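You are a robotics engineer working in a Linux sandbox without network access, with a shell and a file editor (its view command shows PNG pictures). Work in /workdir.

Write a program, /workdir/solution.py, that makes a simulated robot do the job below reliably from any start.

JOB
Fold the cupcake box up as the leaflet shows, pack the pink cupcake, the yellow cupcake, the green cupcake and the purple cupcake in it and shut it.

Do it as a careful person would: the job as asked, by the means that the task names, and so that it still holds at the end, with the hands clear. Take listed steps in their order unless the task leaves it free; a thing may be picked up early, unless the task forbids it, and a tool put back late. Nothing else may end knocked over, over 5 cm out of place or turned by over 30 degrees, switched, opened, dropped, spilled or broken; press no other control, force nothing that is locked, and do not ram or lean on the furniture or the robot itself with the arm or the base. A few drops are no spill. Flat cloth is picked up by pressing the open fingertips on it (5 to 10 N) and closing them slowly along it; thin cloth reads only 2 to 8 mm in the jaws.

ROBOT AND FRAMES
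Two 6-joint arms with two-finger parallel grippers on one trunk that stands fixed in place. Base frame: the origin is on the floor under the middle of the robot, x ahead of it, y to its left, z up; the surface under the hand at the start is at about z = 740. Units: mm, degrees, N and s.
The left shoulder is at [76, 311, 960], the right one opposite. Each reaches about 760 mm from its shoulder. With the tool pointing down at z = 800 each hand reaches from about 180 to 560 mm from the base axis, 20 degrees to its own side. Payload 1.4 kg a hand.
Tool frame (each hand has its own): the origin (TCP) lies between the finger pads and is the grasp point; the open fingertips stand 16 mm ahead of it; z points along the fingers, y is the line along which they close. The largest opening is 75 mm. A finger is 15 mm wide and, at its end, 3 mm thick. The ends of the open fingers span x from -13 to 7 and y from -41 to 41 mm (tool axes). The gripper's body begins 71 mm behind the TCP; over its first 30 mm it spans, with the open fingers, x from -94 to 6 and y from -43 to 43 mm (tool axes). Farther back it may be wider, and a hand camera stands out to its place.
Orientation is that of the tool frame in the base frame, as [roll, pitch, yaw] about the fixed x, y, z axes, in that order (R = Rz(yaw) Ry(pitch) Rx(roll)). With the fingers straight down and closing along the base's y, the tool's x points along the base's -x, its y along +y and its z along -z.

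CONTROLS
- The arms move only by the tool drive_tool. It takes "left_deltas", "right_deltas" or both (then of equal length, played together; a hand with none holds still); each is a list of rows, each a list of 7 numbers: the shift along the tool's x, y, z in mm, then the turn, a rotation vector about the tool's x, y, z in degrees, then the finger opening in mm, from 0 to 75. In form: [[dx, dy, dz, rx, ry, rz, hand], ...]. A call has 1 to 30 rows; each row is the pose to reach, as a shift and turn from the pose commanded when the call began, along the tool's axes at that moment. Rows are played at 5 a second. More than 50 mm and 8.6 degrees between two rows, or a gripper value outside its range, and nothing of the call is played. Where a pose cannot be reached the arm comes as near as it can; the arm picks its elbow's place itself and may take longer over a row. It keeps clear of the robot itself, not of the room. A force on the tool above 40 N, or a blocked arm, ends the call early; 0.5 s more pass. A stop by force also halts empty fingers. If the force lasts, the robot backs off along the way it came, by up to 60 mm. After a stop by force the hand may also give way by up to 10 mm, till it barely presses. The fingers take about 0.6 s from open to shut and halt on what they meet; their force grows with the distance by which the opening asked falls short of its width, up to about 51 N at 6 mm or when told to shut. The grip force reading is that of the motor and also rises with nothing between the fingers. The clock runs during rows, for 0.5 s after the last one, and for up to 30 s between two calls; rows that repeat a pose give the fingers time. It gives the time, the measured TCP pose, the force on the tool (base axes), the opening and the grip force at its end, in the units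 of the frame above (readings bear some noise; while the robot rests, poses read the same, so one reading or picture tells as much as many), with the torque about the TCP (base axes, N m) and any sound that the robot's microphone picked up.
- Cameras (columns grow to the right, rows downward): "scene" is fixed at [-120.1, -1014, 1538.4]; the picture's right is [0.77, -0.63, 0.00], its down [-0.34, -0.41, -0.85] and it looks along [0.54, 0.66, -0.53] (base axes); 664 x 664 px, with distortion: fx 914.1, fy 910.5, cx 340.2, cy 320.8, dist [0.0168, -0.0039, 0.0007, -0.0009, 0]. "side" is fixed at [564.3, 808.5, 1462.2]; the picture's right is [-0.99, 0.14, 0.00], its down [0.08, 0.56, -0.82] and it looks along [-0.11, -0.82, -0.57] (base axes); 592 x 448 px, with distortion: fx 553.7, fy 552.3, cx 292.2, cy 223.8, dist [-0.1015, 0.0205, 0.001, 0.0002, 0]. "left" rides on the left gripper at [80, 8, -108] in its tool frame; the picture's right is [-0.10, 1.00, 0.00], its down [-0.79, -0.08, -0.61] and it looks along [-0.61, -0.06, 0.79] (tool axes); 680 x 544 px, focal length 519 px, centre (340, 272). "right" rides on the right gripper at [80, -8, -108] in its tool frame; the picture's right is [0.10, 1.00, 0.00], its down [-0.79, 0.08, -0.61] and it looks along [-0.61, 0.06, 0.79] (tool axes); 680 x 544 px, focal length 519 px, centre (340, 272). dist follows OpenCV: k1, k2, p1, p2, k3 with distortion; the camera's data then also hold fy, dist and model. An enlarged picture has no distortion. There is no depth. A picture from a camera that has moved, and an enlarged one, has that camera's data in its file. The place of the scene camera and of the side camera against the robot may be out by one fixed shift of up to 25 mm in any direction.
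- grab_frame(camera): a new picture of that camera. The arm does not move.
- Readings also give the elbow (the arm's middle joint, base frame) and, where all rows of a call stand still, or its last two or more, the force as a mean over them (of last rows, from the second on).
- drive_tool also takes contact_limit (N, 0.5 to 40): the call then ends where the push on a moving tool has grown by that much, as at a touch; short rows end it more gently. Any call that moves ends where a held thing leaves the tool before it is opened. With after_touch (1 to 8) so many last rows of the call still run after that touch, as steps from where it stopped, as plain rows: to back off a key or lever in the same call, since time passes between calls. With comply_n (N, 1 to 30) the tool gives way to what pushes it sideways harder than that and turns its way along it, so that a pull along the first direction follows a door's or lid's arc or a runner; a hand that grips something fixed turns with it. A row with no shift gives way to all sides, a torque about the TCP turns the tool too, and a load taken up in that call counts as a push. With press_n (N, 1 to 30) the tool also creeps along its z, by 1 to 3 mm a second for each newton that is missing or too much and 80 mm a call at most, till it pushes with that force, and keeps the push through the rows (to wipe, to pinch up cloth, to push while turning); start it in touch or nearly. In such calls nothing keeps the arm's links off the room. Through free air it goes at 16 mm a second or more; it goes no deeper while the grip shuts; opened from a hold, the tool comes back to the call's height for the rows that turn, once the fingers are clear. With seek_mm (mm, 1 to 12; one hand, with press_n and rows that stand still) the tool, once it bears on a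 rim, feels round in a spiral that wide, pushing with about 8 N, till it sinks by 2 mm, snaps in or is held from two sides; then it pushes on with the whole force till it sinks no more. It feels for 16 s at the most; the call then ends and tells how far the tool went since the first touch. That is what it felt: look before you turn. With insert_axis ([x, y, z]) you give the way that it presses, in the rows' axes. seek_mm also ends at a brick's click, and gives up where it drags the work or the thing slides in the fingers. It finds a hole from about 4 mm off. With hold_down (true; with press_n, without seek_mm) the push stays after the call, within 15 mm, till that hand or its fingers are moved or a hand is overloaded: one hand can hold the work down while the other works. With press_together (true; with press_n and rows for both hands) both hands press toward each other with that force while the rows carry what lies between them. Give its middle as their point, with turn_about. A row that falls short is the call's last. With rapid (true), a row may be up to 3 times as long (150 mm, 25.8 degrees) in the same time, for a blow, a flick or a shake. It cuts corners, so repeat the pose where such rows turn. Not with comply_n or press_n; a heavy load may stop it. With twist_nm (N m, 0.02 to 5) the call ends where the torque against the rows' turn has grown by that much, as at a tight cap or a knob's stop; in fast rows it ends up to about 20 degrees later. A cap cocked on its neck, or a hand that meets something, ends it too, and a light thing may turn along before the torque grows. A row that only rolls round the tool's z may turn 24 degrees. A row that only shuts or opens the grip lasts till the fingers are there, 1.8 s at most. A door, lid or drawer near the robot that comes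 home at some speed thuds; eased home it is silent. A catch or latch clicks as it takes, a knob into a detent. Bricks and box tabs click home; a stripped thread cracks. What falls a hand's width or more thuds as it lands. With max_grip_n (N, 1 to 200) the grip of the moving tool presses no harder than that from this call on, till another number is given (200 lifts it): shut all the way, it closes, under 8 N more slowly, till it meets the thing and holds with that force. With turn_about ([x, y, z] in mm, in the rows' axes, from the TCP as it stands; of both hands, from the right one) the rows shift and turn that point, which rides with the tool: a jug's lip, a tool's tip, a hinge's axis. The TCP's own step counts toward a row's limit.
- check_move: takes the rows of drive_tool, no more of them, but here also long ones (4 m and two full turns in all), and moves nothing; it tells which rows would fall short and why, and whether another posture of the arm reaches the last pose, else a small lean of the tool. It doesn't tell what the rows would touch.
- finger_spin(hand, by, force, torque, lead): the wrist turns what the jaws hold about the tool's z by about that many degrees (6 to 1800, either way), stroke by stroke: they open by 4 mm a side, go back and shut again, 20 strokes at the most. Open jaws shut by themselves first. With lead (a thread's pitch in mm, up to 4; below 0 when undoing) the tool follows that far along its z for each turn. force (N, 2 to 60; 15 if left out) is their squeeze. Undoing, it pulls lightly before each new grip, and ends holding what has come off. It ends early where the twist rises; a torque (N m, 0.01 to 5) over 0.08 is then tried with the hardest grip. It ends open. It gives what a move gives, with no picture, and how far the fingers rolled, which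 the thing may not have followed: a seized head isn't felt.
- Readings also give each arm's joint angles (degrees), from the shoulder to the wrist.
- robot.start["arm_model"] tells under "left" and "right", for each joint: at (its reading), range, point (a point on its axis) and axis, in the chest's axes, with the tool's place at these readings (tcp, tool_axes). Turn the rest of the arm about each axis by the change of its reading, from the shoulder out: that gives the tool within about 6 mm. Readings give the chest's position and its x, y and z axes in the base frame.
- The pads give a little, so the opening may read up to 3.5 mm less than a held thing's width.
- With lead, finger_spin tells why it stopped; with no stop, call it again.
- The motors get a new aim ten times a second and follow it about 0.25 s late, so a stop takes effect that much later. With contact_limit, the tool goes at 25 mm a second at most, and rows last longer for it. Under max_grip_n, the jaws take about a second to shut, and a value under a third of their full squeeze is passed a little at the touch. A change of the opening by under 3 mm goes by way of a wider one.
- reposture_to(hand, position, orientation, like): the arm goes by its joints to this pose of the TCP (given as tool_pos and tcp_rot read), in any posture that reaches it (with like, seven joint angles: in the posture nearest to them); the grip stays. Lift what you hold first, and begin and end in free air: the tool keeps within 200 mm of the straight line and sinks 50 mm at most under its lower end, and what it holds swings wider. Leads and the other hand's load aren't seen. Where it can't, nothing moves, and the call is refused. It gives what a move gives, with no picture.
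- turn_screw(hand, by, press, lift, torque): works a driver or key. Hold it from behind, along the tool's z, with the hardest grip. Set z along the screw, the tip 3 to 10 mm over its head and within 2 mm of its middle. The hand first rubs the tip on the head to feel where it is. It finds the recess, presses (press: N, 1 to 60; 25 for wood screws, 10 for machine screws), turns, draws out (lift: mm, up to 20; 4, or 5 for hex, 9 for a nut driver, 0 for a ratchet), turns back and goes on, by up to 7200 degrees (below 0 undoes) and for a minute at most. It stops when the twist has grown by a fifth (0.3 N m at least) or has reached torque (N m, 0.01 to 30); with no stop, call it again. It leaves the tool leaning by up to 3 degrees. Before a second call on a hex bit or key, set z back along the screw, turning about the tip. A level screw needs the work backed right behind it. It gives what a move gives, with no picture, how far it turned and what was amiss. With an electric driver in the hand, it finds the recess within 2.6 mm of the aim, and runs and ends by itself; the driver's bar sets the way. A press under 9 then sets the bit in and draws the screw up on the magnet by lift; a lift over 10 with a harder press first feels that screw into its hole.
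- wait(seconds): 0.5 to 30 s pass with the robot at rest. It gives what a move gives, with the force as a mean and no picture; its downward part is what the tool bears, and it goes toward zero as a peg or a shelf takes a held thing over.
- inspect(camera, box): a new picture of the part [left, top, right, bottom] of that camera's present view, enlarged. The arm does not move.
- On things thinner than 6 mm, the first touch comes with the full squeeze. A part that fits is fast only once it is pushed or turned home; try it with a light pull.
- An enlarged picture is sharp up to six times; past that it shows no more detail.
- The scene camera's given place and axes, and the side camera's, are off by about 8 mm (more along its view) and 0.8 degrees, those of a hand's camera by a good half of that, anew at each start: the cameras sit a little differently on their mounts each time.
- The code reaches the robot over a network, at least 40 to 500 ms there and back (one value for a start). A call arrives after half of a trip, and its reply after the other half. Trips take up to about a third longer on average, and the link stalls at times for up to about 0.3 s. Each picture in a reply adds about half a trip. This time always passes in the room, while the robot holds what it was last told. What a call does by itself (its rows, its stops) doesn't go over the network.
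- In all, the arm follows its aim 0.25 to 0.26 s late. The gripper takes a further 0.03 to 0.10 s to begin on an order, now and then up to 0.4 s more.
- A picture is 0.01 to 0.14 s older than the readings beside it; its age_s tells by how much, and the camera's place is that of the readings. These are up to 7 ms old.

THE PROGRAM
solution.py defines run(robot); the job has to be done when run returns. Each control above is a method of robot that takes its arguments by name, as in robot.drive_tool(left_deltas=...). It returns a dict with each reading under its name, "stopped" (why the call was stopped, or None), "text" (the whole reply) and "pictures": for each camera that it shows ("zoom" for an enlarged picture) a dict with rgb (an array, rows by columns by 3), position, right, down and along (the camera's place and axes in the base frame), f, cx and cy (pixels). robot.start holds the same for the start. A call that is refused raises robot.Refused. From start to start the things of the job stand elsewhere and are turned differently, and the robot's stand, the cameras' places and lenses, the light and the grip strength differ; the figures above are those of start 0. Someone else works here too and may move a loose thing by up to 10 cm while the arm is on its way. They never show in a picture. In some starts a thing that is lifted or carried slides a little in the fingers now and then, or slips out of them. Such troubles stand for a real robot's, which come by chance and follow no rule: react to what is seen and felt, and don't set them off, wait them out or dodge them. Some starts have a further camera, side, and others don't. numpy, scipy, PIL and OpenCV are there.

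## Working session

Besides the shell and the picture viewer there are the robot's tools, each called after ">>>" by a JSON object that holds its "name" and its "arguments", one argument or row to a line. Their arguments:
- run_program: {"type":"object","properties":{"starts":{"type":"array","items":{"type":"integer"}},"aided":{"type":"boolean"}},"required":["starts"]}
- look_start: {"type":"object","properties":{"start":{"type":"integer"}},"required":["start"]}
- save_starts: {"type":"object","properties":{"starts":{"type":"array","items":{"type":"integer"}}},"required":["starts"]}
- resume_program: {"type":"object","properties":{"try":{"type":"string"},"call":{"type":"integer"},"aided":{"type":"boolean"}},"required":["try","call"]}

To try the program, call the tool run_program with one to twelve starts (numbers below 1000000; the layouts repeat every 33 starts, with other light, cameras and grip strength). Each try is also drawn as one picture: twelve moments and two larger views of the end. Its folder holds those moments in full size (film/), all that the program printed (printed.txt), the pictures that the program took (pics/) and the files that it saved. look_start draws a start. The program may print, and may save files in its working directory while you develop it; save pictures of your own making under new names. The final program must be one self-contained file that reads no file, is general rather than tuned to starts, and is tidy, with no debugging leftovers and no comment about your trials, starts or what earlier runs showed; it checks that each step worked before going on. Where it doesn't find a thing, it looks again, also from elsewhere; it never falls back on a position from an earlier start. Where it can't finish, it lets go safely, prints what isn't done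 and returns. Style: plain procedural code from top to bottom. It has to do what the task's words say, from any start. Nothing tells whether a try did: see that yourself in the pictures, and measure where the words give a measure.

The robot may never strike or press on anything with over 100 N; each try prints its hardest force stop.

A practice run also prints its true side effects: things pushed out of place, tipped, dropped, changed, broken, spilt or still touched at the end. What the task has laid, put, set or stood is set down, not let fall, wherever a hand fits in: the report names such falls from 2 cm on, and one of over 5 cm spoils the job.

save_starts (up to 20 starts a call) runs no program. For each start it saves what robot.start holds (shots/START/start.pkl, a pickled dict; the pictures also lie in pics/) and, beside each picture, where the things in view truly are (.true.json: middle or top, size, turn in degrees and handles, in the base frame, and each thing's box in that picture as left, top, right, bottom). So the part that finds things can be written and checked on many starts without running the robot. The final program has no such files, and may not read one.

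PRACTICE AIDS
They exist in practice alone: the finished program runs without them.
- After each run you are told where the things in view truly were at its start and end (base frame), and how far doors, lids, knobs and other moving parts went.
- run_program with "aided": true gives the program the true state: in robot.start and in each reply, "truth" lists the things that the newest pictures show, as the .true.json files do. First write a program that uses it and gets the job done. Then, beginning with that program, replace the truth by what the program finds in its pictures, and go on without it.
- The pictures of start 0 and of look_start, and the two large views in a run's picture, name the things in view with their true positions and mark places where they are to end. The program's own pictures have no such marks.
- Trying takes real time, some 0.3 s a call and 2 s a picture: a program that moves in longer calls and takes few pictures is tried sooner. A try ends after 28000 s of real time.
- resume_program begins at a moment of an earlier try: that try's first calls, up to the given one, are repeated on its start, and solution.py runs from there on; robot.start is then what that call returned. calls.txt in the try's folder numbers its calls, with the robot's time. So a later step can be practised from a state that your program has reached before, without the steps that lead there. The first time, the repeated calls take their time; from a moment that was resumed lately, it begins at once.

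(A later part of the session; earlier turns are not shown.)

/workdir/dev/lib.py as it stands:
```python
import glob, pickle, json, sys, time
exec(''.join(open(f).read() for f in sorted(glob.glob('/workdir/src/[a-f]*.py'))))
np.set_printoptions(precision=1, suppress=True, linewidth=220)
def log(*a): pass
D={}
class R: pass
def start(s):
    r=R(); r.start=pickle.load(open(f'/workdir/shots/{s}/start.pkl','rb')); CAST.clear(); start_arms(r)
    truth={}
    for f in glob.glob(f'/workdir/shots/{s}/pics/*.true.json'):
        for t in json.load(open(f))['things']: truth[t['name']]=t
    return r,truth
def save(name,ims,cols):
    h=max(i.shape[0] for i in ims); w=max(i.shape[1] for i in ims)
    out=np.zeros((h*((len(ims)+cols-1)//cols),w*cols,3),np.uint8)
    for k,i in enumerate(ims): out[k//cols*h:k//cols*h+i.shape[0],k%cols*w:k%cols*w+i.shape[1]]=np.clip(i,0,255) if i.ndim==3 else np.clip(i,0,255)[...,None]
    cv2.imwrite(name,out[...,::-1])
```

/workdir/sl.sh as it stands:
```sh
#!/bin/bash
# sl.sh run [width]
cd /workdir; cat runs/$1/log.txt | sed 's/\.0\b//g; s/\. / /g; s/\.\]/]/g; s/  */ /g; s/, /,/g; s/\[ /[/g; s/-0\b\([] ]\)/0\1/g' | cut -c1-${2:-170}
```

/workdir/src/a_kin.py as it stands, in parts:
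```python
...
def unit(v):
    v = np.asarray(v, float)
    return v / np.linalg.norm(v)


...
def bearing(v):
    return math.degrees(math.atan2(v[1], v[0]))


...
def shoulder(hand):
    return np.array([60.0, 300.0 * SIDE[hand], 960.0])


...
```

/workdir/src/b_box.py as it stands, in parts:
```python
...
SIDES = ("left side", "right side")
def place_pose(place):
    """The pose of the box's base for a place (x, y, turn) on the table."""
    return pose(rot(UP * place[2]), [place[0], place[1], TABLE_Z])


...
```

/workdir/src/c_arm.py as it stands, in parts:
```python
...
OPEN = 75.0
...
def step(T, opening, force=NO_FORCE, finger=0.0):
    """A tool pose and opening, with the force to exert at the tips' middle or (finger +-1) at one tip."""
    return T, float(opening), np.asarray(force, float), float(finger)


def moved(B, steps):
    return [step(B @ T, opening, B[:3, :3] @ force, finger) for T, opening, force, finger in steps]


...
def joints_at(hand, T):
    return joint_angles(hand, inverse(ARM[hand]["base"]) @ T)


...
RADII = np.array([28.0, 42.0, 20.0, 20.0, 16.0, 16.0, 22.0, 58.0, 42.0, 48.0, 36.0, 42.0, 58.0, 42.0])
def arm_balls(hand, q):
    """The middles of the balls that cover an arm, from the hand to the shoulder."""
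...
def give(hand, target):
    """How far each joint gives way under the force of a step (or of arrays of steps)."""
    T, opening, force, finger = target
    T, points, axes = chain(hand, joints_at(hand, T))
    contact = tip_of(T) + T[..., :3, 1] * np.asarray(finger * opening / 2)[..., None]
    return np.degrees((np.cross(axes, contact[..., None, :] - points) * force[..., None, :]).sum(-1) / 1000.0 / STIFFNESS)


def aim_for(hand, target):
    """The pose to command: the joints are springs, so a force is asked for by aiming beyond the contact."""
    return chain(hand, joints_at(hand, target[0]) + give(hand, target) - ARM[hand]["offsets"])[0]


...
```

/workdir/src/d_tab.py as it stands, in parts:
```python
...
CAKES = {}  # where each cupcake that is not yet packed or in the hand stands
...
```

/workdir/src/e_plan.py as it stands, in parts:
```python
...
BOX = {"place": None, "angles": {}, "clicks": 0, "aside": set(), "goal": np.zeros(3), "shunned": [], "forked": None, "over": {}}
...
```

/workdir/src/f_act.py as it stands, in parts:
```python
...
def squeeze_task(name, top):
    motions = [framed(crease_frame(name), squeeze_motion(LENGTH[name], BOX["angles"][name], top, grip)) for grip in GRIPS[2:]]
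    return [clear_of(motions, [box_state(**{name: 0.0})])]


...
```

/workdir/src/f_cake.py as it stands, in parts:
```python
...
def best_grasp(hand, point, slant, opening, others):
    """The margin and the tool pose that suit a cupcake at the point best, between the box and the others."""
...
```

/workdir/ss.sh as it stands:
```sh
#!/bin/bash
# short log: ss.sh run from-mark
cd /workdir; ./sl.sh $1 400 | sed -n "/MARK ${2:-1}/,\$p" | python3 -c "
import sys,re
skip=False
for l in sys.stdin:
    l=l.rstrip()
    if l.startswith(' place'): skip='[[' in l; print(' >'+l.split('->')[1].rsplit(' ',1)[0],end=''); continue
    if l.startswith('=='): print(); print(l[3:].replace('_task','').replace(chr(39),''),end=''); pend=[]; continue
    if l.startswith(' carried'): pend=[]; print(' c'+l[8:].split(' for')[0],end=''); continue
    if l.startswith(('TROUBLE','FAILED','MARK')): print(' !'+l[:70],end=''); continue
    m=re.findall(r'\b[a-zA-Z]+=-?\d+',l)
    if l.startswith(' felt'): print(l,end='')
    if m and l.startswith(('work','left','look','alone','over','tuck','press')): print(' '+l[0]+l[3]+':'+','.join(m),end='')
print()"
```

```bash
cd /workdir && cut -c1-200 runs/061_start10/log.txt | head -24; tail -32 runs/061_start10/solution.py | cut -c1-260; echo; cut -c1-200 runs/060_start10/log.txt | head -12
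```

```text
   way right [0] margin 15
   ODD ['heard: click, click']
press t708 r [ -2. -76.  57.] e [-2. -1. -1.] F [-1.  2. -7.] w0 T=81 I=98 
      p5 {'front': 89.6, 'wall ': 80.7, 'inner': 98.5} 0.2 40.0
press t710 r [ -3. -76.  57.] e [-3. -1. -1.] F [  0.   0. -10.] w0 
      p10 {'front': 89.6, 'wall ': 80.7, 'inner': 98.5} 0.2 40.3
press t712 r [ -3. -77.  55.] e [-3. -2. -3.] F [  1.  -1. -16.] w0 T=82 I=97 
      p16 {'front': 89.5, 'wall ': 81.8, 'inner': 97.4} 0.2 40.6
press t714 r [ -5. -77.  53.] e [-5. -2. -5.] F [ -0.  -2. -23.] w0 box(411,-59,742,17 t0) T=89 I=90 rs=89 
      p26 {'front': 89.6, 'wall ': 88.8, 'inner': 90.4} 0.2 40.3
      off {'front': 89.5, 'wall ': 89.2, 'inner': 90.1} 0.2 39.8
      later {'front': 89.5, 'wall ': 89.2, 'inner': 90.1} 0.2 40.3
MARK click call 269
def guarded(f):
    def g(robot):
        try: f(robot)
        except Trouble as e: log('TROUBLE',str(e)[:80]); say('end','left','right')
    return g
def job(robot,make,*a,hold=0,pace=.5,move=True,rest=None,also=None,**k):
    look(); t=_time.time(); task=make(*a,**k); log('==',make.__name__,a,[len(x) for x in task])
    if move:
        if rest is None:
            P=PANELS[a[0]] if a and a[0] in PANELS and 'ear' not in a[0] else None
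            rest=[P['crease']+P['out']*d for d in {'squeeze_task':(-45,0),'fold_task':(-10,10)}.get(make.__name__,(0,30))] if P else [[-60,0,0],[60,0,0]]
        p=best_place([task,also],np.array(rest)) if also else None
        if p is None: p=best_place([task],np.array(rest))
        log('   place',BOX['place'].round(),'->',p is not None and np.round(p).tolist(),'%.1fs'%(_time.time()-t))
        if p is None: raise Trouble('no place')
        for g in p: carry(robot,g)
        task=make(*a,**k)
    perform(robot,task,hold,pace); look()
def ahead(make,name,angle,*a):
    old=BOX['angles'][name]; BOX['angles'][name]=angle; t=make(name,*a); BOX['angles'][name]=old; return t
def st(tag):
    r=D['last']; names=[t['name'].replace('cupcake box ','') for t in r['truth']]
    log('     ',tag,{k[:5]:TH[k]['now'] for k in('front wall','wall top','inner wall') if k in names},r['right_opening'],r['right_gripper_force'])
def run(robot):
    robot=begin(robot,'060_start10','click'); D['start']=10
    h='right'; look()
    ms=press_motions(np.array([0,-75.,58.]),-UP*28.0); t=[[[a,p,[],[],l] for a,p,l in ms if abs(p[0][0][1,0])>.7 and p[0][0][2,2]<-.99]]
    h,(a,p,_,_,l)=prepare(t,[h]); travel(robot,h,a[0]); drive(robot,h,a[1:],.5)
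    for f in (5,10,16,26): drive(robot,h,[step(p[0][0],0,-UP*f)],.2,rest=3); say('press',h); st('p%d'%f)
    drive(robot,h,l,.5); st('off'); hold_still(robot,5); st('later')
    zoom(robot,'side',apply(nowB(),[0,-75,30]),60); mark('click')
run=guarded(run)

   way right [0] margin 16
      16 {'front': 89.8, 'wall ': 69.6, 'inner': 108.9} 16.1 0.1
      grip4 {'front': 90.0, 'wall ': 70.0, 'inner': 110.0} 9.2 6.2
down t683 r [  2. -82.  14.] e [ 2. -0. -0.] F [ 1. -0. -5.] w9 box(411,-59,742,18 t0) T=73 I=107 
      down {'front': 89.9, 'wall ': 72.8, 'inner': 107.4} 9.2 6.5
      up {'front': 89.9, 'wall ': 73.0, 'inner': 107.1} 9.2 6.6
      grip7 {'front': 89.9, 'wall ': 73.0, 'inner': 107.1} 9.2 7.2
down t690 r [  2. -82.  14.] e [ 2. -0. -1.] F [ 1. -0. -5.] w9 box(411,-59,741,18 t0) T=74 I=106 
      down {'front': 89.8, 'wall ': 74.0, 'inner': 106.2} 9.2 6.7
      up {'front': 89.8, 'wall ': 74.3, 'inner': 105.9} 9.2 7.0
      grip12 {'front': 89.8, 'wall ': 74.3, 'inner': 105.9} 9.1 10.8
down t696 r [  2. -82.  14.] e [ 2. -0. -1.] F [ 2. -0. -5.] w9 
```

```bash
cd /workdir && for s in 1 5; do echo "--- $s"; ./ss.sh 083_start$s | cut -c1-300; done; echo; echo --- 4;  ./ss.sh 083_start4 | cut -c1-260 | head -24
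```

```text
--- 1
 !MARK 1 call 87 t188 {'drive_tool': (48,75),'grab_frame': (29,30),'insp
lever (right side,) t188 > [[480,-120,135]] c 1 [483 -135 148] c 2 [484 -118 136] wk:rs=49,B=14,F=2,ls=6 lt:rs=15,B=3,ls=1 lk:rs=19,B=0,F=1
fold (right side,104) t297 > [] felt 0.4 wk:rs=101 lt:rs=58
tilt (left side,55) t332 > [[480,0,90]] lt:rs=58 c 1 [486 -11 90] wk:rs=67,ls=13 lt:rs=58,ls=0
tilt (left side,55) t408 > [] wk:rs=66,ls=15 lt:rs=58,ls=4 lk:lw=5
tilt (left side,55) t455 > [] wk:rs=66,ls=17 lt:rs=58,ls=6 lk:L=-5
tilt (left side,55) t498 > [] wk:rs=63,ls=18 lt:rs=58,ls=7 lk:L=-7
tilt (left side,55) t542 > [[480,-40,75]] lt:rs=58 c 1 [481 -49 75] wk:rs=52,rbe=2,ls=36 lt:rs=58,B=0,ls=18
fold (left side,104) t609 > [] felt -1.6 !TROUBLE an arm was held up: stopped in row 4 (right hand): the held th
tilt (left side,55) t641 > [[480,0,90]] lt:rs=58 c 1 [483 -8 89] wk:rs=55,ls=34 lt:rs=58,B=1,ls=17 lk:lw=18
fold (left side,104) t710 > [[480,0,90]] lt:rs=58 c 1 [482 -15 89] felt -1.2 wk:ls=75 lt:ls=42
fold (left side,104) t768 > [] wk:lbe=-3,ls=101 lt:ls=58
squeeze (left side,155) t798 > [[480,40,75]] lt:rs=58 c 1 [482 32 75] wk:ls=134 lt:ls=80
squeeze (left side,172) t857 > [] wk:lbe=-5,lfe=-4,ls=138 lt:lbe=-2,lfe=-1,ls=81
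squeeze (left side,172) t896 > [] wk:lbe=-18,lfe=-18,ls=144 lt:lbe=-8,lfe=-7,ls=87
squeeze (left side,172) t935 > [] wk:B=4,lbe=-28,lfe=-28,ls=149 lt:B=2,lbe=-20,lfe=-19,ls=90
squeeze (right side,155) t975 > [[480,-80,45]] c 1 [483 -75 45] !TROUBLE an arm was held up: stopped in row 22 (left hand): the arm was lk:rs=66,B=0 !FAILED fold the sides up it did not work in 16 tries !MARK end call 410 t1025 {'drive_tool': (261,496),'grab_frame': (77,69)
--- 5
 !MARK 1 call 100 t207 {'drive_tool': (60,86),'grab_frame': (30,28),'ins
lever (right side,) t207 > [[480,-120,120]] c 1 [435 -161 123] c 1 [475 -124 123] wk:rs=46,B=16,ls=13 lt:rs=14,B=4,ls=1 lk:rs=17,B=1
fold (right side,104) t302 > [] felt 2.2 wk:rs=101 lt:rs=58
tilt (left side,55) t334 > [[480,-40,75]] lt:rs=58 c 1 [481 -50 76] wk:rs=58,rbe=2,B=3,ls=34 lt:B=1,ls=16
fold (left side,104) t402 > [] felt -0.4
tilt (left side,55) t435 > [] wk:rs=49,ls=37 lt:rs=58,B=1,ls=18
fold (left side,104) t477 > [] felt -0.8 wk:ls=100 lt:ls=57
squeeze (left side,155) t512 > [[480,-120,75]] lt:rs=58 c 1 [482 -123 76] wk:ls=136,lbe=-4,lfe=-4 lt:ls=81,lbe=-1,lfe=-1
squeeze (left side,170.42857142857142) t567 > [] wk:ls=142,lbe=-12,lfe=-11 lt:ls=84,lbe=-1,lfe=0
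squeeze (left side,172) t602 > [[480,-160,75]] lt:rs=58 c 1 [483 -162 76] wk:ls=145,lbe=-18,lfe=-18 lt:ls=88,lbe=-12,lfe=-12
squeeze (right side,155) t660 > [[480,-120,45]] c 1 [484 -125 45] !TROUBLE an arm was held up: stopped in row 24 (left hand): the arm was
squeeze (right side,172) t702 > [[360,-120,15]] c 1 [369 -118 15] wk:rs=137,rbe=-4,rfe=-4 lt:rs=82,rbe=0,rfe=0
squeeze (left side,172) t760 > [[360,-160,-15]] c 1 [352 -159 -14] wk:ls=149,lbe=-29,lfe=-29 lt:ls=94,lbe=-35,lfe=-35
squeeze (right side,172) t810 > [[360,-200,-45]] c 1 [362 -200 -44] wk:rs=142,rbe=-13,rfe=-13 lt:rs=84,rbe=-1,rfe=0
squeeze (right side,172) t861 > [[360,-200,-45]] c 1 [359 -199 -45] wk:rs=144,rbe=-17,rfe=-17 lt:rs=86,rbe=-8,rfe=-7
squeeze (right side,172) t912 > [[400,-200,-45]] c 1 [397 -200 -45] wk:rs=147,rbe=-24,rfe=-24 lt:rs=88,rbe=-13,rfe=-13 !MARK 2 call 420 t959 {'drive_tool': (262,427),'grab_frame': (82,64),'i
ear (right front ear,155) t959 > [] wk:rs=72,rfe=128 lt:rfe=77
ear (right front ear,155) t1025 > [[400,-200,-45]] c 1 [401 -196 -45] wk:rfe=146 lt:rbe=-11,rfe=87
ear (left back ear,155) t1103 > [[360,-160,-15],[400,-160,0]] c 1 [368 -162 -16] c 1 [393 -161 1] wk:lbe=154 lt:lbe=92
ear (left front ear,155) t1195 > [[400,-160,15]] c 1 [399 -159 16] wk:lfe=153 lt:lfe=92
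ear (right back ear,155) t1272 > [[280,-40,0]] c 1 [315 -77 7] c 1 [278 -47 2] wk:rbe=154 lt:rbe=92 !MARK 3 call 579 t1359 {'drive_tool': (372,655),'grab_frame': (104,78),
tilt (front,32) t1359 > [[320,-160,-45],[440,40,-150]] c 1 [321 -153 -44] wk:rs=78 c 1 [441 37 -150] wk:F=31 lt:rbe=89,F=14
roll () t1460 > [[400,40,-165]] c 1 [404 36 -163] wk:rfe=92,F=89,T=28,I=56 an:rs=84,rfe=90,T=26,I=108 an:T=28,I=113 an:rs=87,T=35,I=124 an:rfe=87,F=51,T=16,I=70
roll () t1532 > [[400,0,-165]] c 1 [397 0 -164] wk:rs=90,rfe=95,F=57,T=25,I=95 an:rfe=86,F=22,T=16,I=69 an:F=24,T=26,I=49 an:F=7,T=21,I=71 an:F=16,T=16,I=69
roll () t1604 > [] wk:F=0,I=106 an:rs=85,rfe=78,F=13,I=69 an:rfe=75 an:rfe=70,lfe=90
roll () t1657 > [] wk:F=0,T=10,I=49 an:F=12,T=12,I=55,lfe=92 an:lfe=87
roll () t1711 > [[440,-40,-165]] c 1 [430 -46 -165] wk:F=0,T=10,I=49 an:F=12,T=12,I=55 an:rfe=67 an:rfe=70
roll () t1782 > [] wk:F=0,T=10,I=48 an:F=12,T=12,I=55
roll () t1838 > [] wk:F=0,T=10,I=48 an:F=12,T=12,I=55 an:rfe=69 an:rfe=70 !FAILED roll the front wall it did not work in 8 tries !MARK end call 782 t1895 {'drive_tool': (522,955),'grab_frame': (130,94

--- 4
 !MARK 1 call 105 t239 {'drive_tool': (65,102),'grab_frame': (30,30),'in
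lever (left side,) t239 > [[440,-80,255]] c 1 [442 -87 169] c 2 [410 -86 -165] c 1 [444 -79 -167] c 2 [437 -81 -154] > [[440,-80,-105]] !TROUBLE the box cannot be moved that way
lever (left side,) t373 > [[440,-40,-75]] c 1 [439 -41 -155] > [[440,-40,-75]] !TROUBLE the box cannot be moved that way
lever (left side,) t396 > [[440,-200,-75]] c 1 [438 -205 -148] > [[440,-200,-75]] !TROUBLE the box cannot be moved that way
lever (left side,) t424 > [[480,-160,-60]] c 1 [480 -162 -150] c 2 [482 -160 -128] > [[480,-160,-60]] !TROUBLE the box cannot be moved that way
lever (left side,) t497 > [[480,-80,-45]] c 1 [481 -92 -130] > [[480,-80,-45]] !TROUBLE the box cannot be moved that way
lever (left side,) t524 > [[440,-280,-90]] c 1 [444 -254 -125] c 1 [439 -283 -125] > [[440,-280,-90]] !TROUBLE the box cannot be moved that way
lever (left side,) t576 > [[480,-240,-60]] c 1 [476 -246 -127] > [[480,-240,-60]] !TROUBLE the box cannot be moved that way
lever (left side,) t598 > [[480,-200,-75],[520,-200,-45]] c 1 [480 -206 -128] c 1 [516 -202 -129] c 2 [516 -224 -91] c 2 [516 -218 -78] wk:rs=10,B=18,ls=48 lt:rs=1,F=2,B=5,ls=16 lk:B=3,ls=19
fold (left side,104) t771 > [[440,40,-75]] wk:F=0,L=-2 c 1 [442 31 -85] felt -0.7 wk:ls=99,lbe=-2 lt:ls=57
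tilt (right side,55) t838 > [[440,0,-105]] lt:ls=57 c 1 [441 -6 -104] wk:rs=47,B=19,ls=51 lt:rs=25,B=4,ls=57
fold (right side,104) t907 > [[440,0,-105]] lt:ls=57 c 1 [443 -14 -104] felt -1 wk:rs=101,rbe=-2,B=3 lt:rs=58
squeeze (left side,155) t960 > [[440,40,-90]] lt:ls=57 c 1 [445 26 -90] wk:lfe=-8,ls=139,lbe=-8 lt:lfe=1,ls=83,lbe=-1
squeeze (left side,167.57142857142856) t1013 > [[440,40,-75]] c 1 [447 36 -74] wk:lfe=-18,ls=145,lbe=-18 lt:ls=90
squeeze (right side,155) t1072 > [[480,40,-120]] c 1 [479 34 -119] !TROUBLE an arm was held up: stopped in row 22 (left hand): the arm was lk:rs=69,rbe=0
squeeze (right side,172) t1124 > [[480,-160,-120]] lt:rs=69 c 1 [485 -154 -119] wk:rfe=-10,rs=142,rbe=-10 lt:rs=87
squeeze (right side,172) t1190 > [] wk:rfe=-24,rs=148,rbe=-24 lt:rfe=-32,rs=93,rbe=-32 !MARK 2 call 536 t1228 {'drive_tool': (332,582),'grab_frame': (108,88),
ear (right back ear,155) t1228 > [[480,-160,-135]] c 1 [485 -157 -134]
ear (right back ear,155) t1316 > [[480,-240,180]] c 1 [322 -224 146] c 1 [322 -224 146] c 1 [322 -224 146] c 1 [322 -224 146] c 1 [322 -224 146] > [[480,-240,180]] c 1 [322 -224 146] c 1 [322 -224 146] c 1 [322 -224 146] c 1 [322 -224 146] c 1 [322 -224 146] >
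ear (right back ear,155) t1701 > [[480,-320,180]] c 1 [322 -224 146] c 1 [322 -224 146] c 1 [322 -224 146] c 1 [322 -224 146] c 1 [322 -224 146] > [[480,-320,180]] c 1 [322 -224 146] c 1 [322 -224 146] c 1 [322 -224 146] c 1 [322 -224 146] c 1 [322 -224 146] >
ear (right back ear,155) t2088 > [[480,-160,195]] c 1 [322 -224 146] c 1 [322 -224 146] c 1 [322 -224 146] c 1 [322 -224 146] c 1 [322 -224 146] > [[480,-160,195]] c 1 [322 -224 146] c 1 [322 -224 146] c 1 [322 -224 146] c 1 [322 -224 146] c 1 [322 -224 146] >
ear (right back ear,155) t2511 > [[480,-240,210]] c 1 [322 -224 146] c 1 [322 -224 146] c 1 [322 -224 146] c 1 [322 -224 146] c 1 [322 -224 146] > [[480,-240,210]] c 1 [322 -224 146] c 1 [322 -224 146] c 1 [322 -224 146] c 1 [322 -224 146] c 1 [322 -224 146] >
ear (right back ear,155) t2931 > [[520,-280,195]] c 1 [322 -224 146] c 1 [322 -224 146] c 1 [322 -224 146] c 1 [322 -224 146] c 1 [322 -224 146] > [[520,-280,195]] c 1 [322 -224 146] c 1 [322 -224 146] c 1 [322 -224 146] c 1 [322 -224 146] c 1 [322 -224 146] >
ear (right back ear,155) t3346 > [[480,-400,180]] c 1 [322 -224 146] c 1 [322 -224 146] c 1 [322 -224 146] c 1 [322 -224 146] c 1 [322 -224 146] > [[480,-400,180]] c 1 [322 -224 146] c 1 [322 -224 146] c 1 [322 -224 146] c 1 [322 -224 146] c 1 [322 -224 146] >
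```

```bash
cd /workdir && grep -A22 -m1 "== ear_task" runs/083_start4/log.txt | cut -c1-200; echo; for s in 1 4 5; do grep -B3 -A1 "arm was blocked" runs/083_start$s/log.txt | grep -v "ODD\|TROUBLE" | cut -c1-220; done; echo; grep -A14 -m1 "== tilt_task" runs/083_start1/log.txt | tail -6 | cut -c1-220
```

```text
== ear_task ('right back ear', 155.0) t1228
   place [ 486. -152. -119.] -> [[480.0, -160.0, -135.0]] 0.5s
   way right [16] margin 16
near t1239 r [ 73. -34.  38.] e [-2.  1.  3.] F [-0.  0. -0.] w40 
take t1241 r [ 78. -35.  37.] e [-1.  0.  2.] F [-1.  1. -1.] w2 box(497,-142,742,-118 t0) 
work t1243 r [ 77. -37.  37.] e [-3.  1.  2.] F [-0. -0. -1.] w2 box(494,-151,742,-133 t0) 
left t1244 r [ 79. -58.  78.] e [ 2. -1. -3.] F [ 0. -0.  1.] w40 box(494,-151,741,-133 t0) 
look n49 c546 t1250 
   carried 1 [ 485. -157. -134.] for [ 480. -160. -135.]
   way right [2, 28] margin 14
   ODD ['heard: thud']
hold t1262 l [ 117. -197.  -38.] e [ 47. -21. -42.] F [-0. -0. -1.] w0 box(332,-221,2,147 t0) 
near t1272 r [-192.  -35.   37.] e [ 1. -3.  4.] F [ 0. -1.  0.] w30 
take t1273 r [-193.  -34.   37.] e [ 0. -2.  3.] F [ 0. -1. -0.] w0 
work t1287 r [-130.  -92.   32.] e [-3. -9. -1.] F [2. 2. 0.] w0 l [ 119. -198.  -39.] e [ 49. -22. -43.] F [ 1.  0. -0.] w0 
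left t1304 r [-165.  -94.   77.] e [ 2. -0. -4.] F [-0.  1.  0.] w30 
look n50 c565 t1316 
== ear_task ('right back ear', 155.0) t1316
   place [ 322. -224.  146.] -> [[480.0, -240.0, 180.0]] 0.3s
   way right [21] margin 16
near t1324 r [ 77. -38.  37.] e [ 1. -3.  2.] F [-0. -2.  0.] w40 
take t1326 r [ 76. -36.  36.] e [ 1. -1.  1.] F [-0. -1.  0.] w0 
work t1329 r [-57. -63.  36.] e [ 1. -1.  1.] F [-1. -2. -1.] w0 

   carried 1 [483. -75.  45.] for [480. -80.  45.]
   way left [2] margin 12
near t1010 l [74.  5.  1.] e [-2.  6. -6.] F [  0.   1. -17.] w75 box(475,-83,741,44 t0) B=4 
state t1016 l [75. -1. 23.] e [0. 0. 0.] F [-1.  0. -2.] w22 r [-319.  -43.  267.] e [0. 0. 0.] F [1. 1. 1.] w75 box(460,-100,741,43 t0) rs=99 rbe=-2 B=2 
   carried 1 [ 479.   34. -119.] for [ 480.   40. -120.]
   way left [3] margin 11
near t1106 l [75. -5.  4.] e [ 1. -5. -3.] F [  0.  -0. -18.] w75 
state t1112 l [70. -0. 23.] e [0. 0. 0.] F [-0.  0. -3.] w22 r [426.  50. 293.] e [0. 0. 0.] F [1. 0. 0.] w75 box(494,50,741,-118 t0) rs=107 
look n24 c297 t682 
   carried 1 [ 484. -125.   45.] for [ 480. -120.   45.]
   way left [2] margin 10
state t694 l [73. -2.  9.] e [0. 0. 0.] F [ 1. -1. -0.] w75 r [-299.  -63.  310.] e [0. 0. 0.] F [-0. -0.  0.] w75 box(502,-120,741,45 t0) 

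   way left [10, 48] margin 14
hold t374 r [-108.    1.    2.] e [-2.  1. -3.] F [  5.  -0. -18.] w0 box(480,-18,741,89 t0) 
near t382 l [100.  41.  32.] e [1. 1. 1.] F [-1. -1. -1.] w40 
take t384 l [85. 39. 37.] e [ 4. -1.  3.] F [-1. -1. -1.] w2 box(480,-17,741,89 t0) rs=78 
work t386 l [ 53.  39. 146.] e [ 28.  -0. -14.] F [-7. -0. -0.] w2 r [-92.   1.   8.] e [-4.  2.  3.] F [  6.  -2. -20.] w0 box(479,-36,806,89 t35) rs=67 ls=13 
left t398 l [116.  57.  75.] e [-1. -1. -1.] F [1. 0. 0.] w40 box(479,-26,742,89 t0) rs=58 ls=0 
```

```bash
cd /workdir && grep -v "ODD\|^look\|^ *place\|carried" runs/083_start11/log.txt | sed -n '/== tilt_task/,/== squeeze/p' | grep -v "w40 \|w2 box(4.*t0) $" | cut -c1-200 | head -36; for s in 1 5; do grep -v "ODD\|^look\|^ *place\|carried" runs/083_start$s/log.txt | grep -A5 -B1 felt | cut -c1-180 | sed -n 8,22p; done
```

```text
== tilt_task ('right side', 55.0) t298
   way right [1] margin 9
take t309 r [-84. -35.  38.] e [1. 5. 4.] F [ 0. -0. -4.] w2 box(483,-201,742,-47 t0) ls=76 
   way left [1, 43] margin 13
hold t333 r [106.  -4.   2.] e [ 0. -3. -3.] F [ -4.  -0. -18.] w0 box(441,-59,741,-91 t0) 
take t341 l [-86. -40.  37.] e [-4.  1.  3.] F [ 2. -0. -2.] w2 box(441,-57,741,-91 t0) ls=78 
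work t344 l [-47. -39. 150.] e [-18.   2. -10.] F [8. 3. 1.] w2 r [86. -4.  5.] e [-0. -3. -0.] F [ -6.   1. -19.] w0 box(440,-79,802,-91 t44) ls=56 lbe=2 rs=36 
== fold_task ('right side', 104.0) t363
   way right [7] margin 16
   felt -1.2
near t375 r [102.  -1.  22.] e [ 1. -0. -2.] F [-1.  0.  1.] w45 box(438,-66,742,-91 t0) 
take t378 r [123.  -0.  21.] e [ 5. -4. -8.] F [-1.  0. -2.] w2 box(438,-50,741,-93 t0) rs=24 
TROUBLE an arm was held up: stopped in row 19 (right hand): the held thing left the tool; the commanded pose is now the measured one
state t382 l [-363. -118.  272.] e [0. 0. 0.] F [ 1.  0. -1.] w75 r [118.  -9.  29.] e [0. 0. 0.] F [ 1. -0. -0.] w0 box(433,-20,741,-90 t0) rs=19 
== fold_task ('right side', 104.0) t389
   way left [3] margin 16
take t398 l [-89. -34.  41.] e [3. 3. 7.] F [ 1. -0. -1.] w2 box(435,-28,742,-90 t0) ls=76 
work t400 l [-90. -35.  42.] e [ 9. 11.  8.] F [-1. -0. -3.] w2 box(407,-22,743,-90 t1) 
   way right [7] margin 16
   felt -1.7
near t420 r [100.  -1.  23.] e [ 1. -1.  0.] F [-1. -1.  1.] w45 box(408,-19,742,-91 t1) 
take t423 r [120.   0.  23.] e [ 3. -2. -4.] F [-1. -1. -1.] w2 box(406,-3,741,-91 t0) rs=27 
TROUBLE an arm was held up: stopped in row 19 (right hand): the held thing left the tool; the commanded pose is now the measured one
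state t428 l [-278. -122.  266.] e [0. 0. 0.] F [-1.  1. -0.] w75 r [143.  -0.  27.] e [0. 0. 0.] F [-0. -0.  0.] w0 box(411,56,741,-95 t0) rs=21 
== fold_task ('right side', 104.0) t435
   way left [3] margin 16
take t443 l [-89. -35.  41.] e [3. 3. 6.] F [ 0. -1. -2.] w2 box(413,48,742,-95 t1) ls=76 
work t445 l [-91. -36.  42.] e [10. 12.  8.] F [-1. -3. -1.] w2 box(407,54,744,-92 t2) F=2 
   way right [7] margin 16
   felt -1.5
near t466 r [98. -2. 26.] e [ 2. -1.  3.] F [-0.  2. -2.] w45 box(407,57,742,-92 t0) 
take t468 r [112.   0.  30.] e [-1.  2.  4.] F [-1.  0. -6.] w2 box(408,71,741,-92 t0) rs=39 
work t473 r [70. -2. 51.] e [-15.   2.  15.] F [-3.  3. -9.] w2 box(410,76,741,-91 t0) F=0 rs=97 
left t483 r [108.  -7.  81.] e [-1. -1. -2.] F [-0. -1.  1.] w36 box(411,75,741,-91 t0) rs=56 
== squeeze_task ('left side', 155.0) t489
== tilt_task ('front', 32.0) t1026
--
   way right [7] margin 16
   felt -1.6
near t625 r [-101.    2.   23.] e [-0.  1. -0.] F [ 0. -1. -1.] w45 box(472,-58,745,74 t2) 
take t629 r [-125.    4.   16.] e [ -6.   6. -12.] F [0. 0. 1.] w1 box(473,-42,743,74 t1) B=2 
TROUBLE an arm was held up: stopped in row 4 (right hand): the held thing left the tool; the commanded pose is now the measured one
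state t630 l [213. 314. 358.] e [0. 0. 0.] F [0. 1. 0.] w75 r [-159.    6.   15.] e [0. 0. 0.] F [ 0.  0. -1.] w0 box(485,-11,743,72 t1) ls=13 
== tilt_task ('left side', 55.0) t641
--
   way right [7] margin 16
   felt -1.2
near t746 r [-100.    1.   24.] e [-1.  1.  1.] F [ 0. -0.  0.] w45 box(476,-21,743,88 t1) 
take t749 r [-120.    4.   23.] e [-3.  3. -7.] F [ 1. -0. -1.] w3 box(475,-5,741,89 t0) ls=26 
work t754 r [-86.   6.  51.] e [ 0.  1. 11.] F [ 2. -3. -8.] w3 box(478,3,741,90 t0) ls=75 
left t764 r [-114.    8.   84.] e [ 2.  3. -4.] F [-0.  0.  1.] w36 box(479,3,742,89 t0) ls=42 
--
   way right [7] margin 16
   felt -0.4
near t414 r [-103.    1.   24.] e [-2.  1.  1.] F [ 1. -1. -1.] w45 box(496,-50,741,76 t0) 
take t417 r [-131.    8.   15.] e [ -9.   9. -16.] F [ 0. -0.  1.] w0 box(498,-31,741,77 t0) ls=12 
work t421 r [-86.   4.  31.] e [ -2.   7. -11.] F [ 3. -2.  0.] w0 box(498,-30,741,77 t0) 
left t430 r [-114.    0.   85.] e [-2.  2. -3.] F [ 1. -2. -1.] w36 
== tilt_task ('left side', 55.0) t435
--
   way right [7] margin 16
   felt -0.8
near t490 r [-100.    3.   24.] e [-2.  1.  1.] F [ 1. -2. -0.] w45 box(497,-33,742,78 t0) 
take t494 r [-111.    3.   31.] e [2. 0. 2.] F [ 1. -1. -2.] w2 box(498,-20,741,79 t0) ls=39 
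work t498 r [-69.   2.  48.] e [11. -2.  8.] F [ 0. -2. -5.] w2 box(503,-18,741,78 t0) ls=100 
left t507 r [-105.    8.   83.] e [ 1.  2. -3.] F [ 0. -0.  0.] w36 box(504,-19,741,78 t0) ls=57 
```

```bash
cd /workdir && cat > dev/t11.py <<'EOF'
exec(open('/workdir/dev/lib.py').read())
import re
def log(*a): pass
def load(run,n):
    for g,v in pickle.load(open('/workdir/runs/%s/ck_0.pkl'%run,'rb')).items():
        if g in globals(): globals()[g].update(v)
    d=pickle.load(open('/workdir/runs/%s/look%03d.pkl'%(run,n),'rb'))
    for g in ('ARM','BOX','CAKES'): globals()[g].update(d[g])
    TH=d['TH']; b=TH['cupcake box']; B=BOX['W']@place_pose([*b['centre'][:2],b['yaw']]); BOX['place']=np.array([B[0,3],B[1,3],bearing(B[:3,0])])
    for k in SIDES: BOX['angles'][k]=TH[k]['now']
for s in (0,1,4,5,11):
    run='083_start%d'%s; L=open('/workdir/runs/%s/log.txt'%run).read().split('\n'); n=None; task=None
    for i,l in enumerate(L):
        m=re.match(r'look n(\d+)',l)
        if m: n=int(m[1])
        if l.startswith('=='): task=re.match(r"== squeeze_task \('(.*)', ([\d.]+)\)",l)
        w=re.match(r'   way (\w+) \[(\d+)\]',l)
        if w and task and not L[i+1].endswith('w40 ') and 'w40' not in L[i+1]:
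            load(run,n); ms=squeeze_task(task[1],float(task[2]))[0]; h=w[1]; mo=[moved(place_pose(BOX['place']),p) for p in ms[min(int(w[2]),len(ms)-1)]]
            st=mo[1][-1:]+mo[3]
            off=[np.linalg.norm(aim_for(h,x)[:3,3]-aim_for(h,step(x[0],0))[:3,3]) for x in st]; g=np.array([give(h,x) for x in st])
            res=' '.join(L[i+1:i+4]); ww=re.search(r'work.*?w(\d+).*?s=(\d+)',res)
            print(s,h[0],w[2],'off %.0f %.0f %.0f'%(off[0],max(off),off[-1]),'bend',np.abs(g).max(0).round().astype(int),'cmd w%.0f'%st[-1][1],'BLOCKED' if 'blocked' in res else ww and ww.groups())
EOF
python dev/t11.py
```

```text
0 l 2 off 55 77 77 bend [ 1  5  3 12 11  3] cmd w22 ('23', '139')
0 l 2 off 57 77 62 bend [ 1  5  3 12 10  3] cmd w27 ('28', '144')
0 l 1 off 44 74 74 bend [ 1  4  2 12 12  4] cmd w22 ('22', '137')
0 l 0 off 115 123 123 bend [ 1  6  4 12 11  3] cmd w27 ('29', '148')
0 l 3 off 117 117 113 bend [ 1  6  4 11 12  3] cmd w26 ('27', '145')
1 l 5 off 90 126 126 bend [ 1  6  4  9 12  3] cmd w22 ('22', '134')
1 l 5 off 88 119 115 bend [ 1  6  4  8 12  3] cmd w24 ('25', '138')
1 l 5 off 86 115 112 bend [ 1  6  4  8 12  3] cmd w26 ('27', '144')
1 l 5 off 85 112 109 bend [ 1  6  4  7 12  3] cmd w27 ('29', '149')
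1 l 2 off 138 144 144 bend [ 2  7  4 12 11  3] cmd w22 BLOCKED
4 l 4 off 88 88 81 bend [ 1  6  3 10 11  3] cmd w22 ('23', '139')
4 l 6 off 108 108 71 bend [ 1  6  4 11 11  3] cmd w26 ('28', '145')
4 l 3 off 122 128 127 bend [ 1  6  4 12 11  3] cmd w22 BLOCKED
4 r 1 off 103 103 76 bend [ 1  5  3 11 12  3] cmd w20 ('21', '142')
4 r 3 off 104 104 63 bend [ 1  5  3 11 11  3] cmd w27 ('29', '148')
5 r 5 off 86 86 76 bend [ 1  5  3 11 11  3] cmd w22 ('22', '136')
5 r 5 off 88 88 62 bend [ 1  6  3 11 10  3] cmd w25 ('27', '142')
5 r 5 off 86 86 61 bend [ 1  5  3 10 11  3] cmd w27 ('29', '145')
5 r 0 off 61 98 98 bend [ 1  6  3 10 15  4] cmd w22 None
5 l 2 off 148 152 152 bend [ 2  8  4 12 12  3] cmd w22 BLOCKED
5 r 1 off 52 114 114 bend [ 0  5  4 11 11  4] cmd w22 ('22', '137')
5 r 0 off 87 87 42 bend [ 1  4  3 12 11  3] cmd w27 ('29', '149')
5 r 1 off 51 92 92 bend [ 1  4  3 10 11  3] cmd w26 ('26', '142')
5 r 1 off 51 89 89 bend [ 1  4  3  9 11  3] cmd w27 ('28', '144')
5 r 1 off 56 99 97 bend [ 1  5  3 10 11  3] cmd w27 ('29', '147')
11 l 4 off 77 77 68 bend [ 1  5  3  9 12  3] cmd w22 ('23', '139')
11 l 4 off 79 79 56 bend [ 1  5  3 10 11  3] cmd w27 ('28', '144')
11 l 3 off 120 124 121 bend [ 1  6  4 12 12  3] cmd w22 ('22', '136')
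11 l 1 off 120 124 124 bend [ 1  6  4 12 12  3] cmd w25 ('26', '145')
```

```bash
cd /workdir && sed -n '/aside purple/,$p' runs/083_start16/log.txt | cut -c1-170 | head -14; grep -A8 "aside purple" runs/083_start11/log.txt | cut -c1-170; cat > dev/t12.py <<'EOF'
exec(open('/workdir/dev/lib.py').read())
def log(*a): pass
for g,v in pickle.load(open('/workdir/runs/083_start16/ck_0.pkl','rb')).items():
    if g in globals(): globals()[g].update(v)
p=CAKES['purple']; print(p)
for d in (0,5,10,15,20,25,30):
    q=p+unit((p-shoulder('right'))*[1,1,0])*d
    print(d,[(s,int(best_grasp('right',q,s,OPEN,[])[0])) for s in (44,50,53)])
for s in (44,50,53):
    m,T=best_grasp('right',p,s,OPEN,[]); print(s,T[:3,2].round(2),joints_at('right',T),(arm_balls('right',joints_at('right',T))[:,2]-RADII-740).round())
EOF
python dev/t12.py
```

```text
aside purple [693.3  -6.  740. ] [520. 120. 740.]
   transfer purple [693.3  -6.  740. ] [520. 120. 740.] right 50 margin 2
      miss [ 0.7 -1.4 -0. ]
at t187 r [ 34. 418.  22.] e [1. 0. 4.] F [-1.  2. -0.] w75 
grip t194 r [ 33. 417.  18.] e [-0. -1. -1.] F [1. 2. 0.] w0 pu(719,6,761 t0) 
TROUBLE the purple cupcake is not in the hand
state t194 l [-421.  209.  298.] e [-0.  0.  1.] F [-1. -1. -0.] w75 r [ 33. 417.  18.] e [-0. -1. -1.] F [1. 2. 0.] w0 
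look n9 c96 t202 
aside purple [693.3  -6.  740. ] [520. 120. 740.]
   transfer purple [693.3  -6.  740. ] [520. 120. 740.] right 50 margin 2
      miss [106.9  46.6   0. ]
   transfer purple [703.   -2.3 740. ] [520. 120. 740.] left 53 margin -0
      miss [ 64.5 -37.1   0. ]
   transfer purple [703.   -2.4 740. ] [520. 120. 740.] left 53 margin -0
aside purple [741.5 211.1 740. ] [500. 300. 740.]
   transfer purple [741.5 211.1 740. ] [500. 300. 740.] left 50 margin 2
      miss [ 0.9  7.6 -0. ]
at t130 l [-91. 471.  23.] e [ 0. -1.  4.] F [ 3.  4. -1.] w75 
grip t134 l [-90. 471.  21.] e [ 1. -2.  3.] F [-1. -0. -0.] w42 
over t136 l [-94. 469.  61.] e [-2. -3. -6.] F [ 1.  0. -0.] w42 pu(741,194,801 t1) 
over t143 l [-321.  360.   28.] e [-1.  2.  0.] F [-1. -1.  0.] w42 pu(511,285,767 t0) 
down t146 l [-320.  360.   21.] e [0. 2. 2.] F [-0.  0. -3.] w42 pu(513,285,761 t0) 
look n5 c72 t155 
[693.3  -6.  740. ]
0 [(44, -6), (50, 1), (53, -2)]
5 [(44, -6), (50, -4), (53, -2)]
10 [(44, -6), (50, -6), (53, -2)]
15 [(44, -6), (50, -6), (53, -2)]
20 [(44, -6), (50, -6), (53, -6)]
25 [(44, -6), (50, -6), (53, -6)]
30 [(44, -6), (50, -6), (53, -6)]
44 [ 0.3 -0.6 -0.7] [ 32.9  87.4  13.8  88.9 132.3 103.9] [ 16.  91. 111. 113.  64.  65.  34. 106. 128. 196. 226. 238. 174. 185.]
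50 [ 0.7  0.3 -0.6] [25.5 80.9 33.5 16.2 91.7  2.4] [  8.  92. 119. 118.  66.  65.  39. 138. 125. 165. 219. 253. 204. 203.]
53 [ 0.8  0.  -0.6] [ 29.5  84.1  28.1  18.7 110.7  17.6] [ -0.  88. 118. 117.  62.  62.  37. 133. 120. 160. 211. 241. 189. 194.]
```

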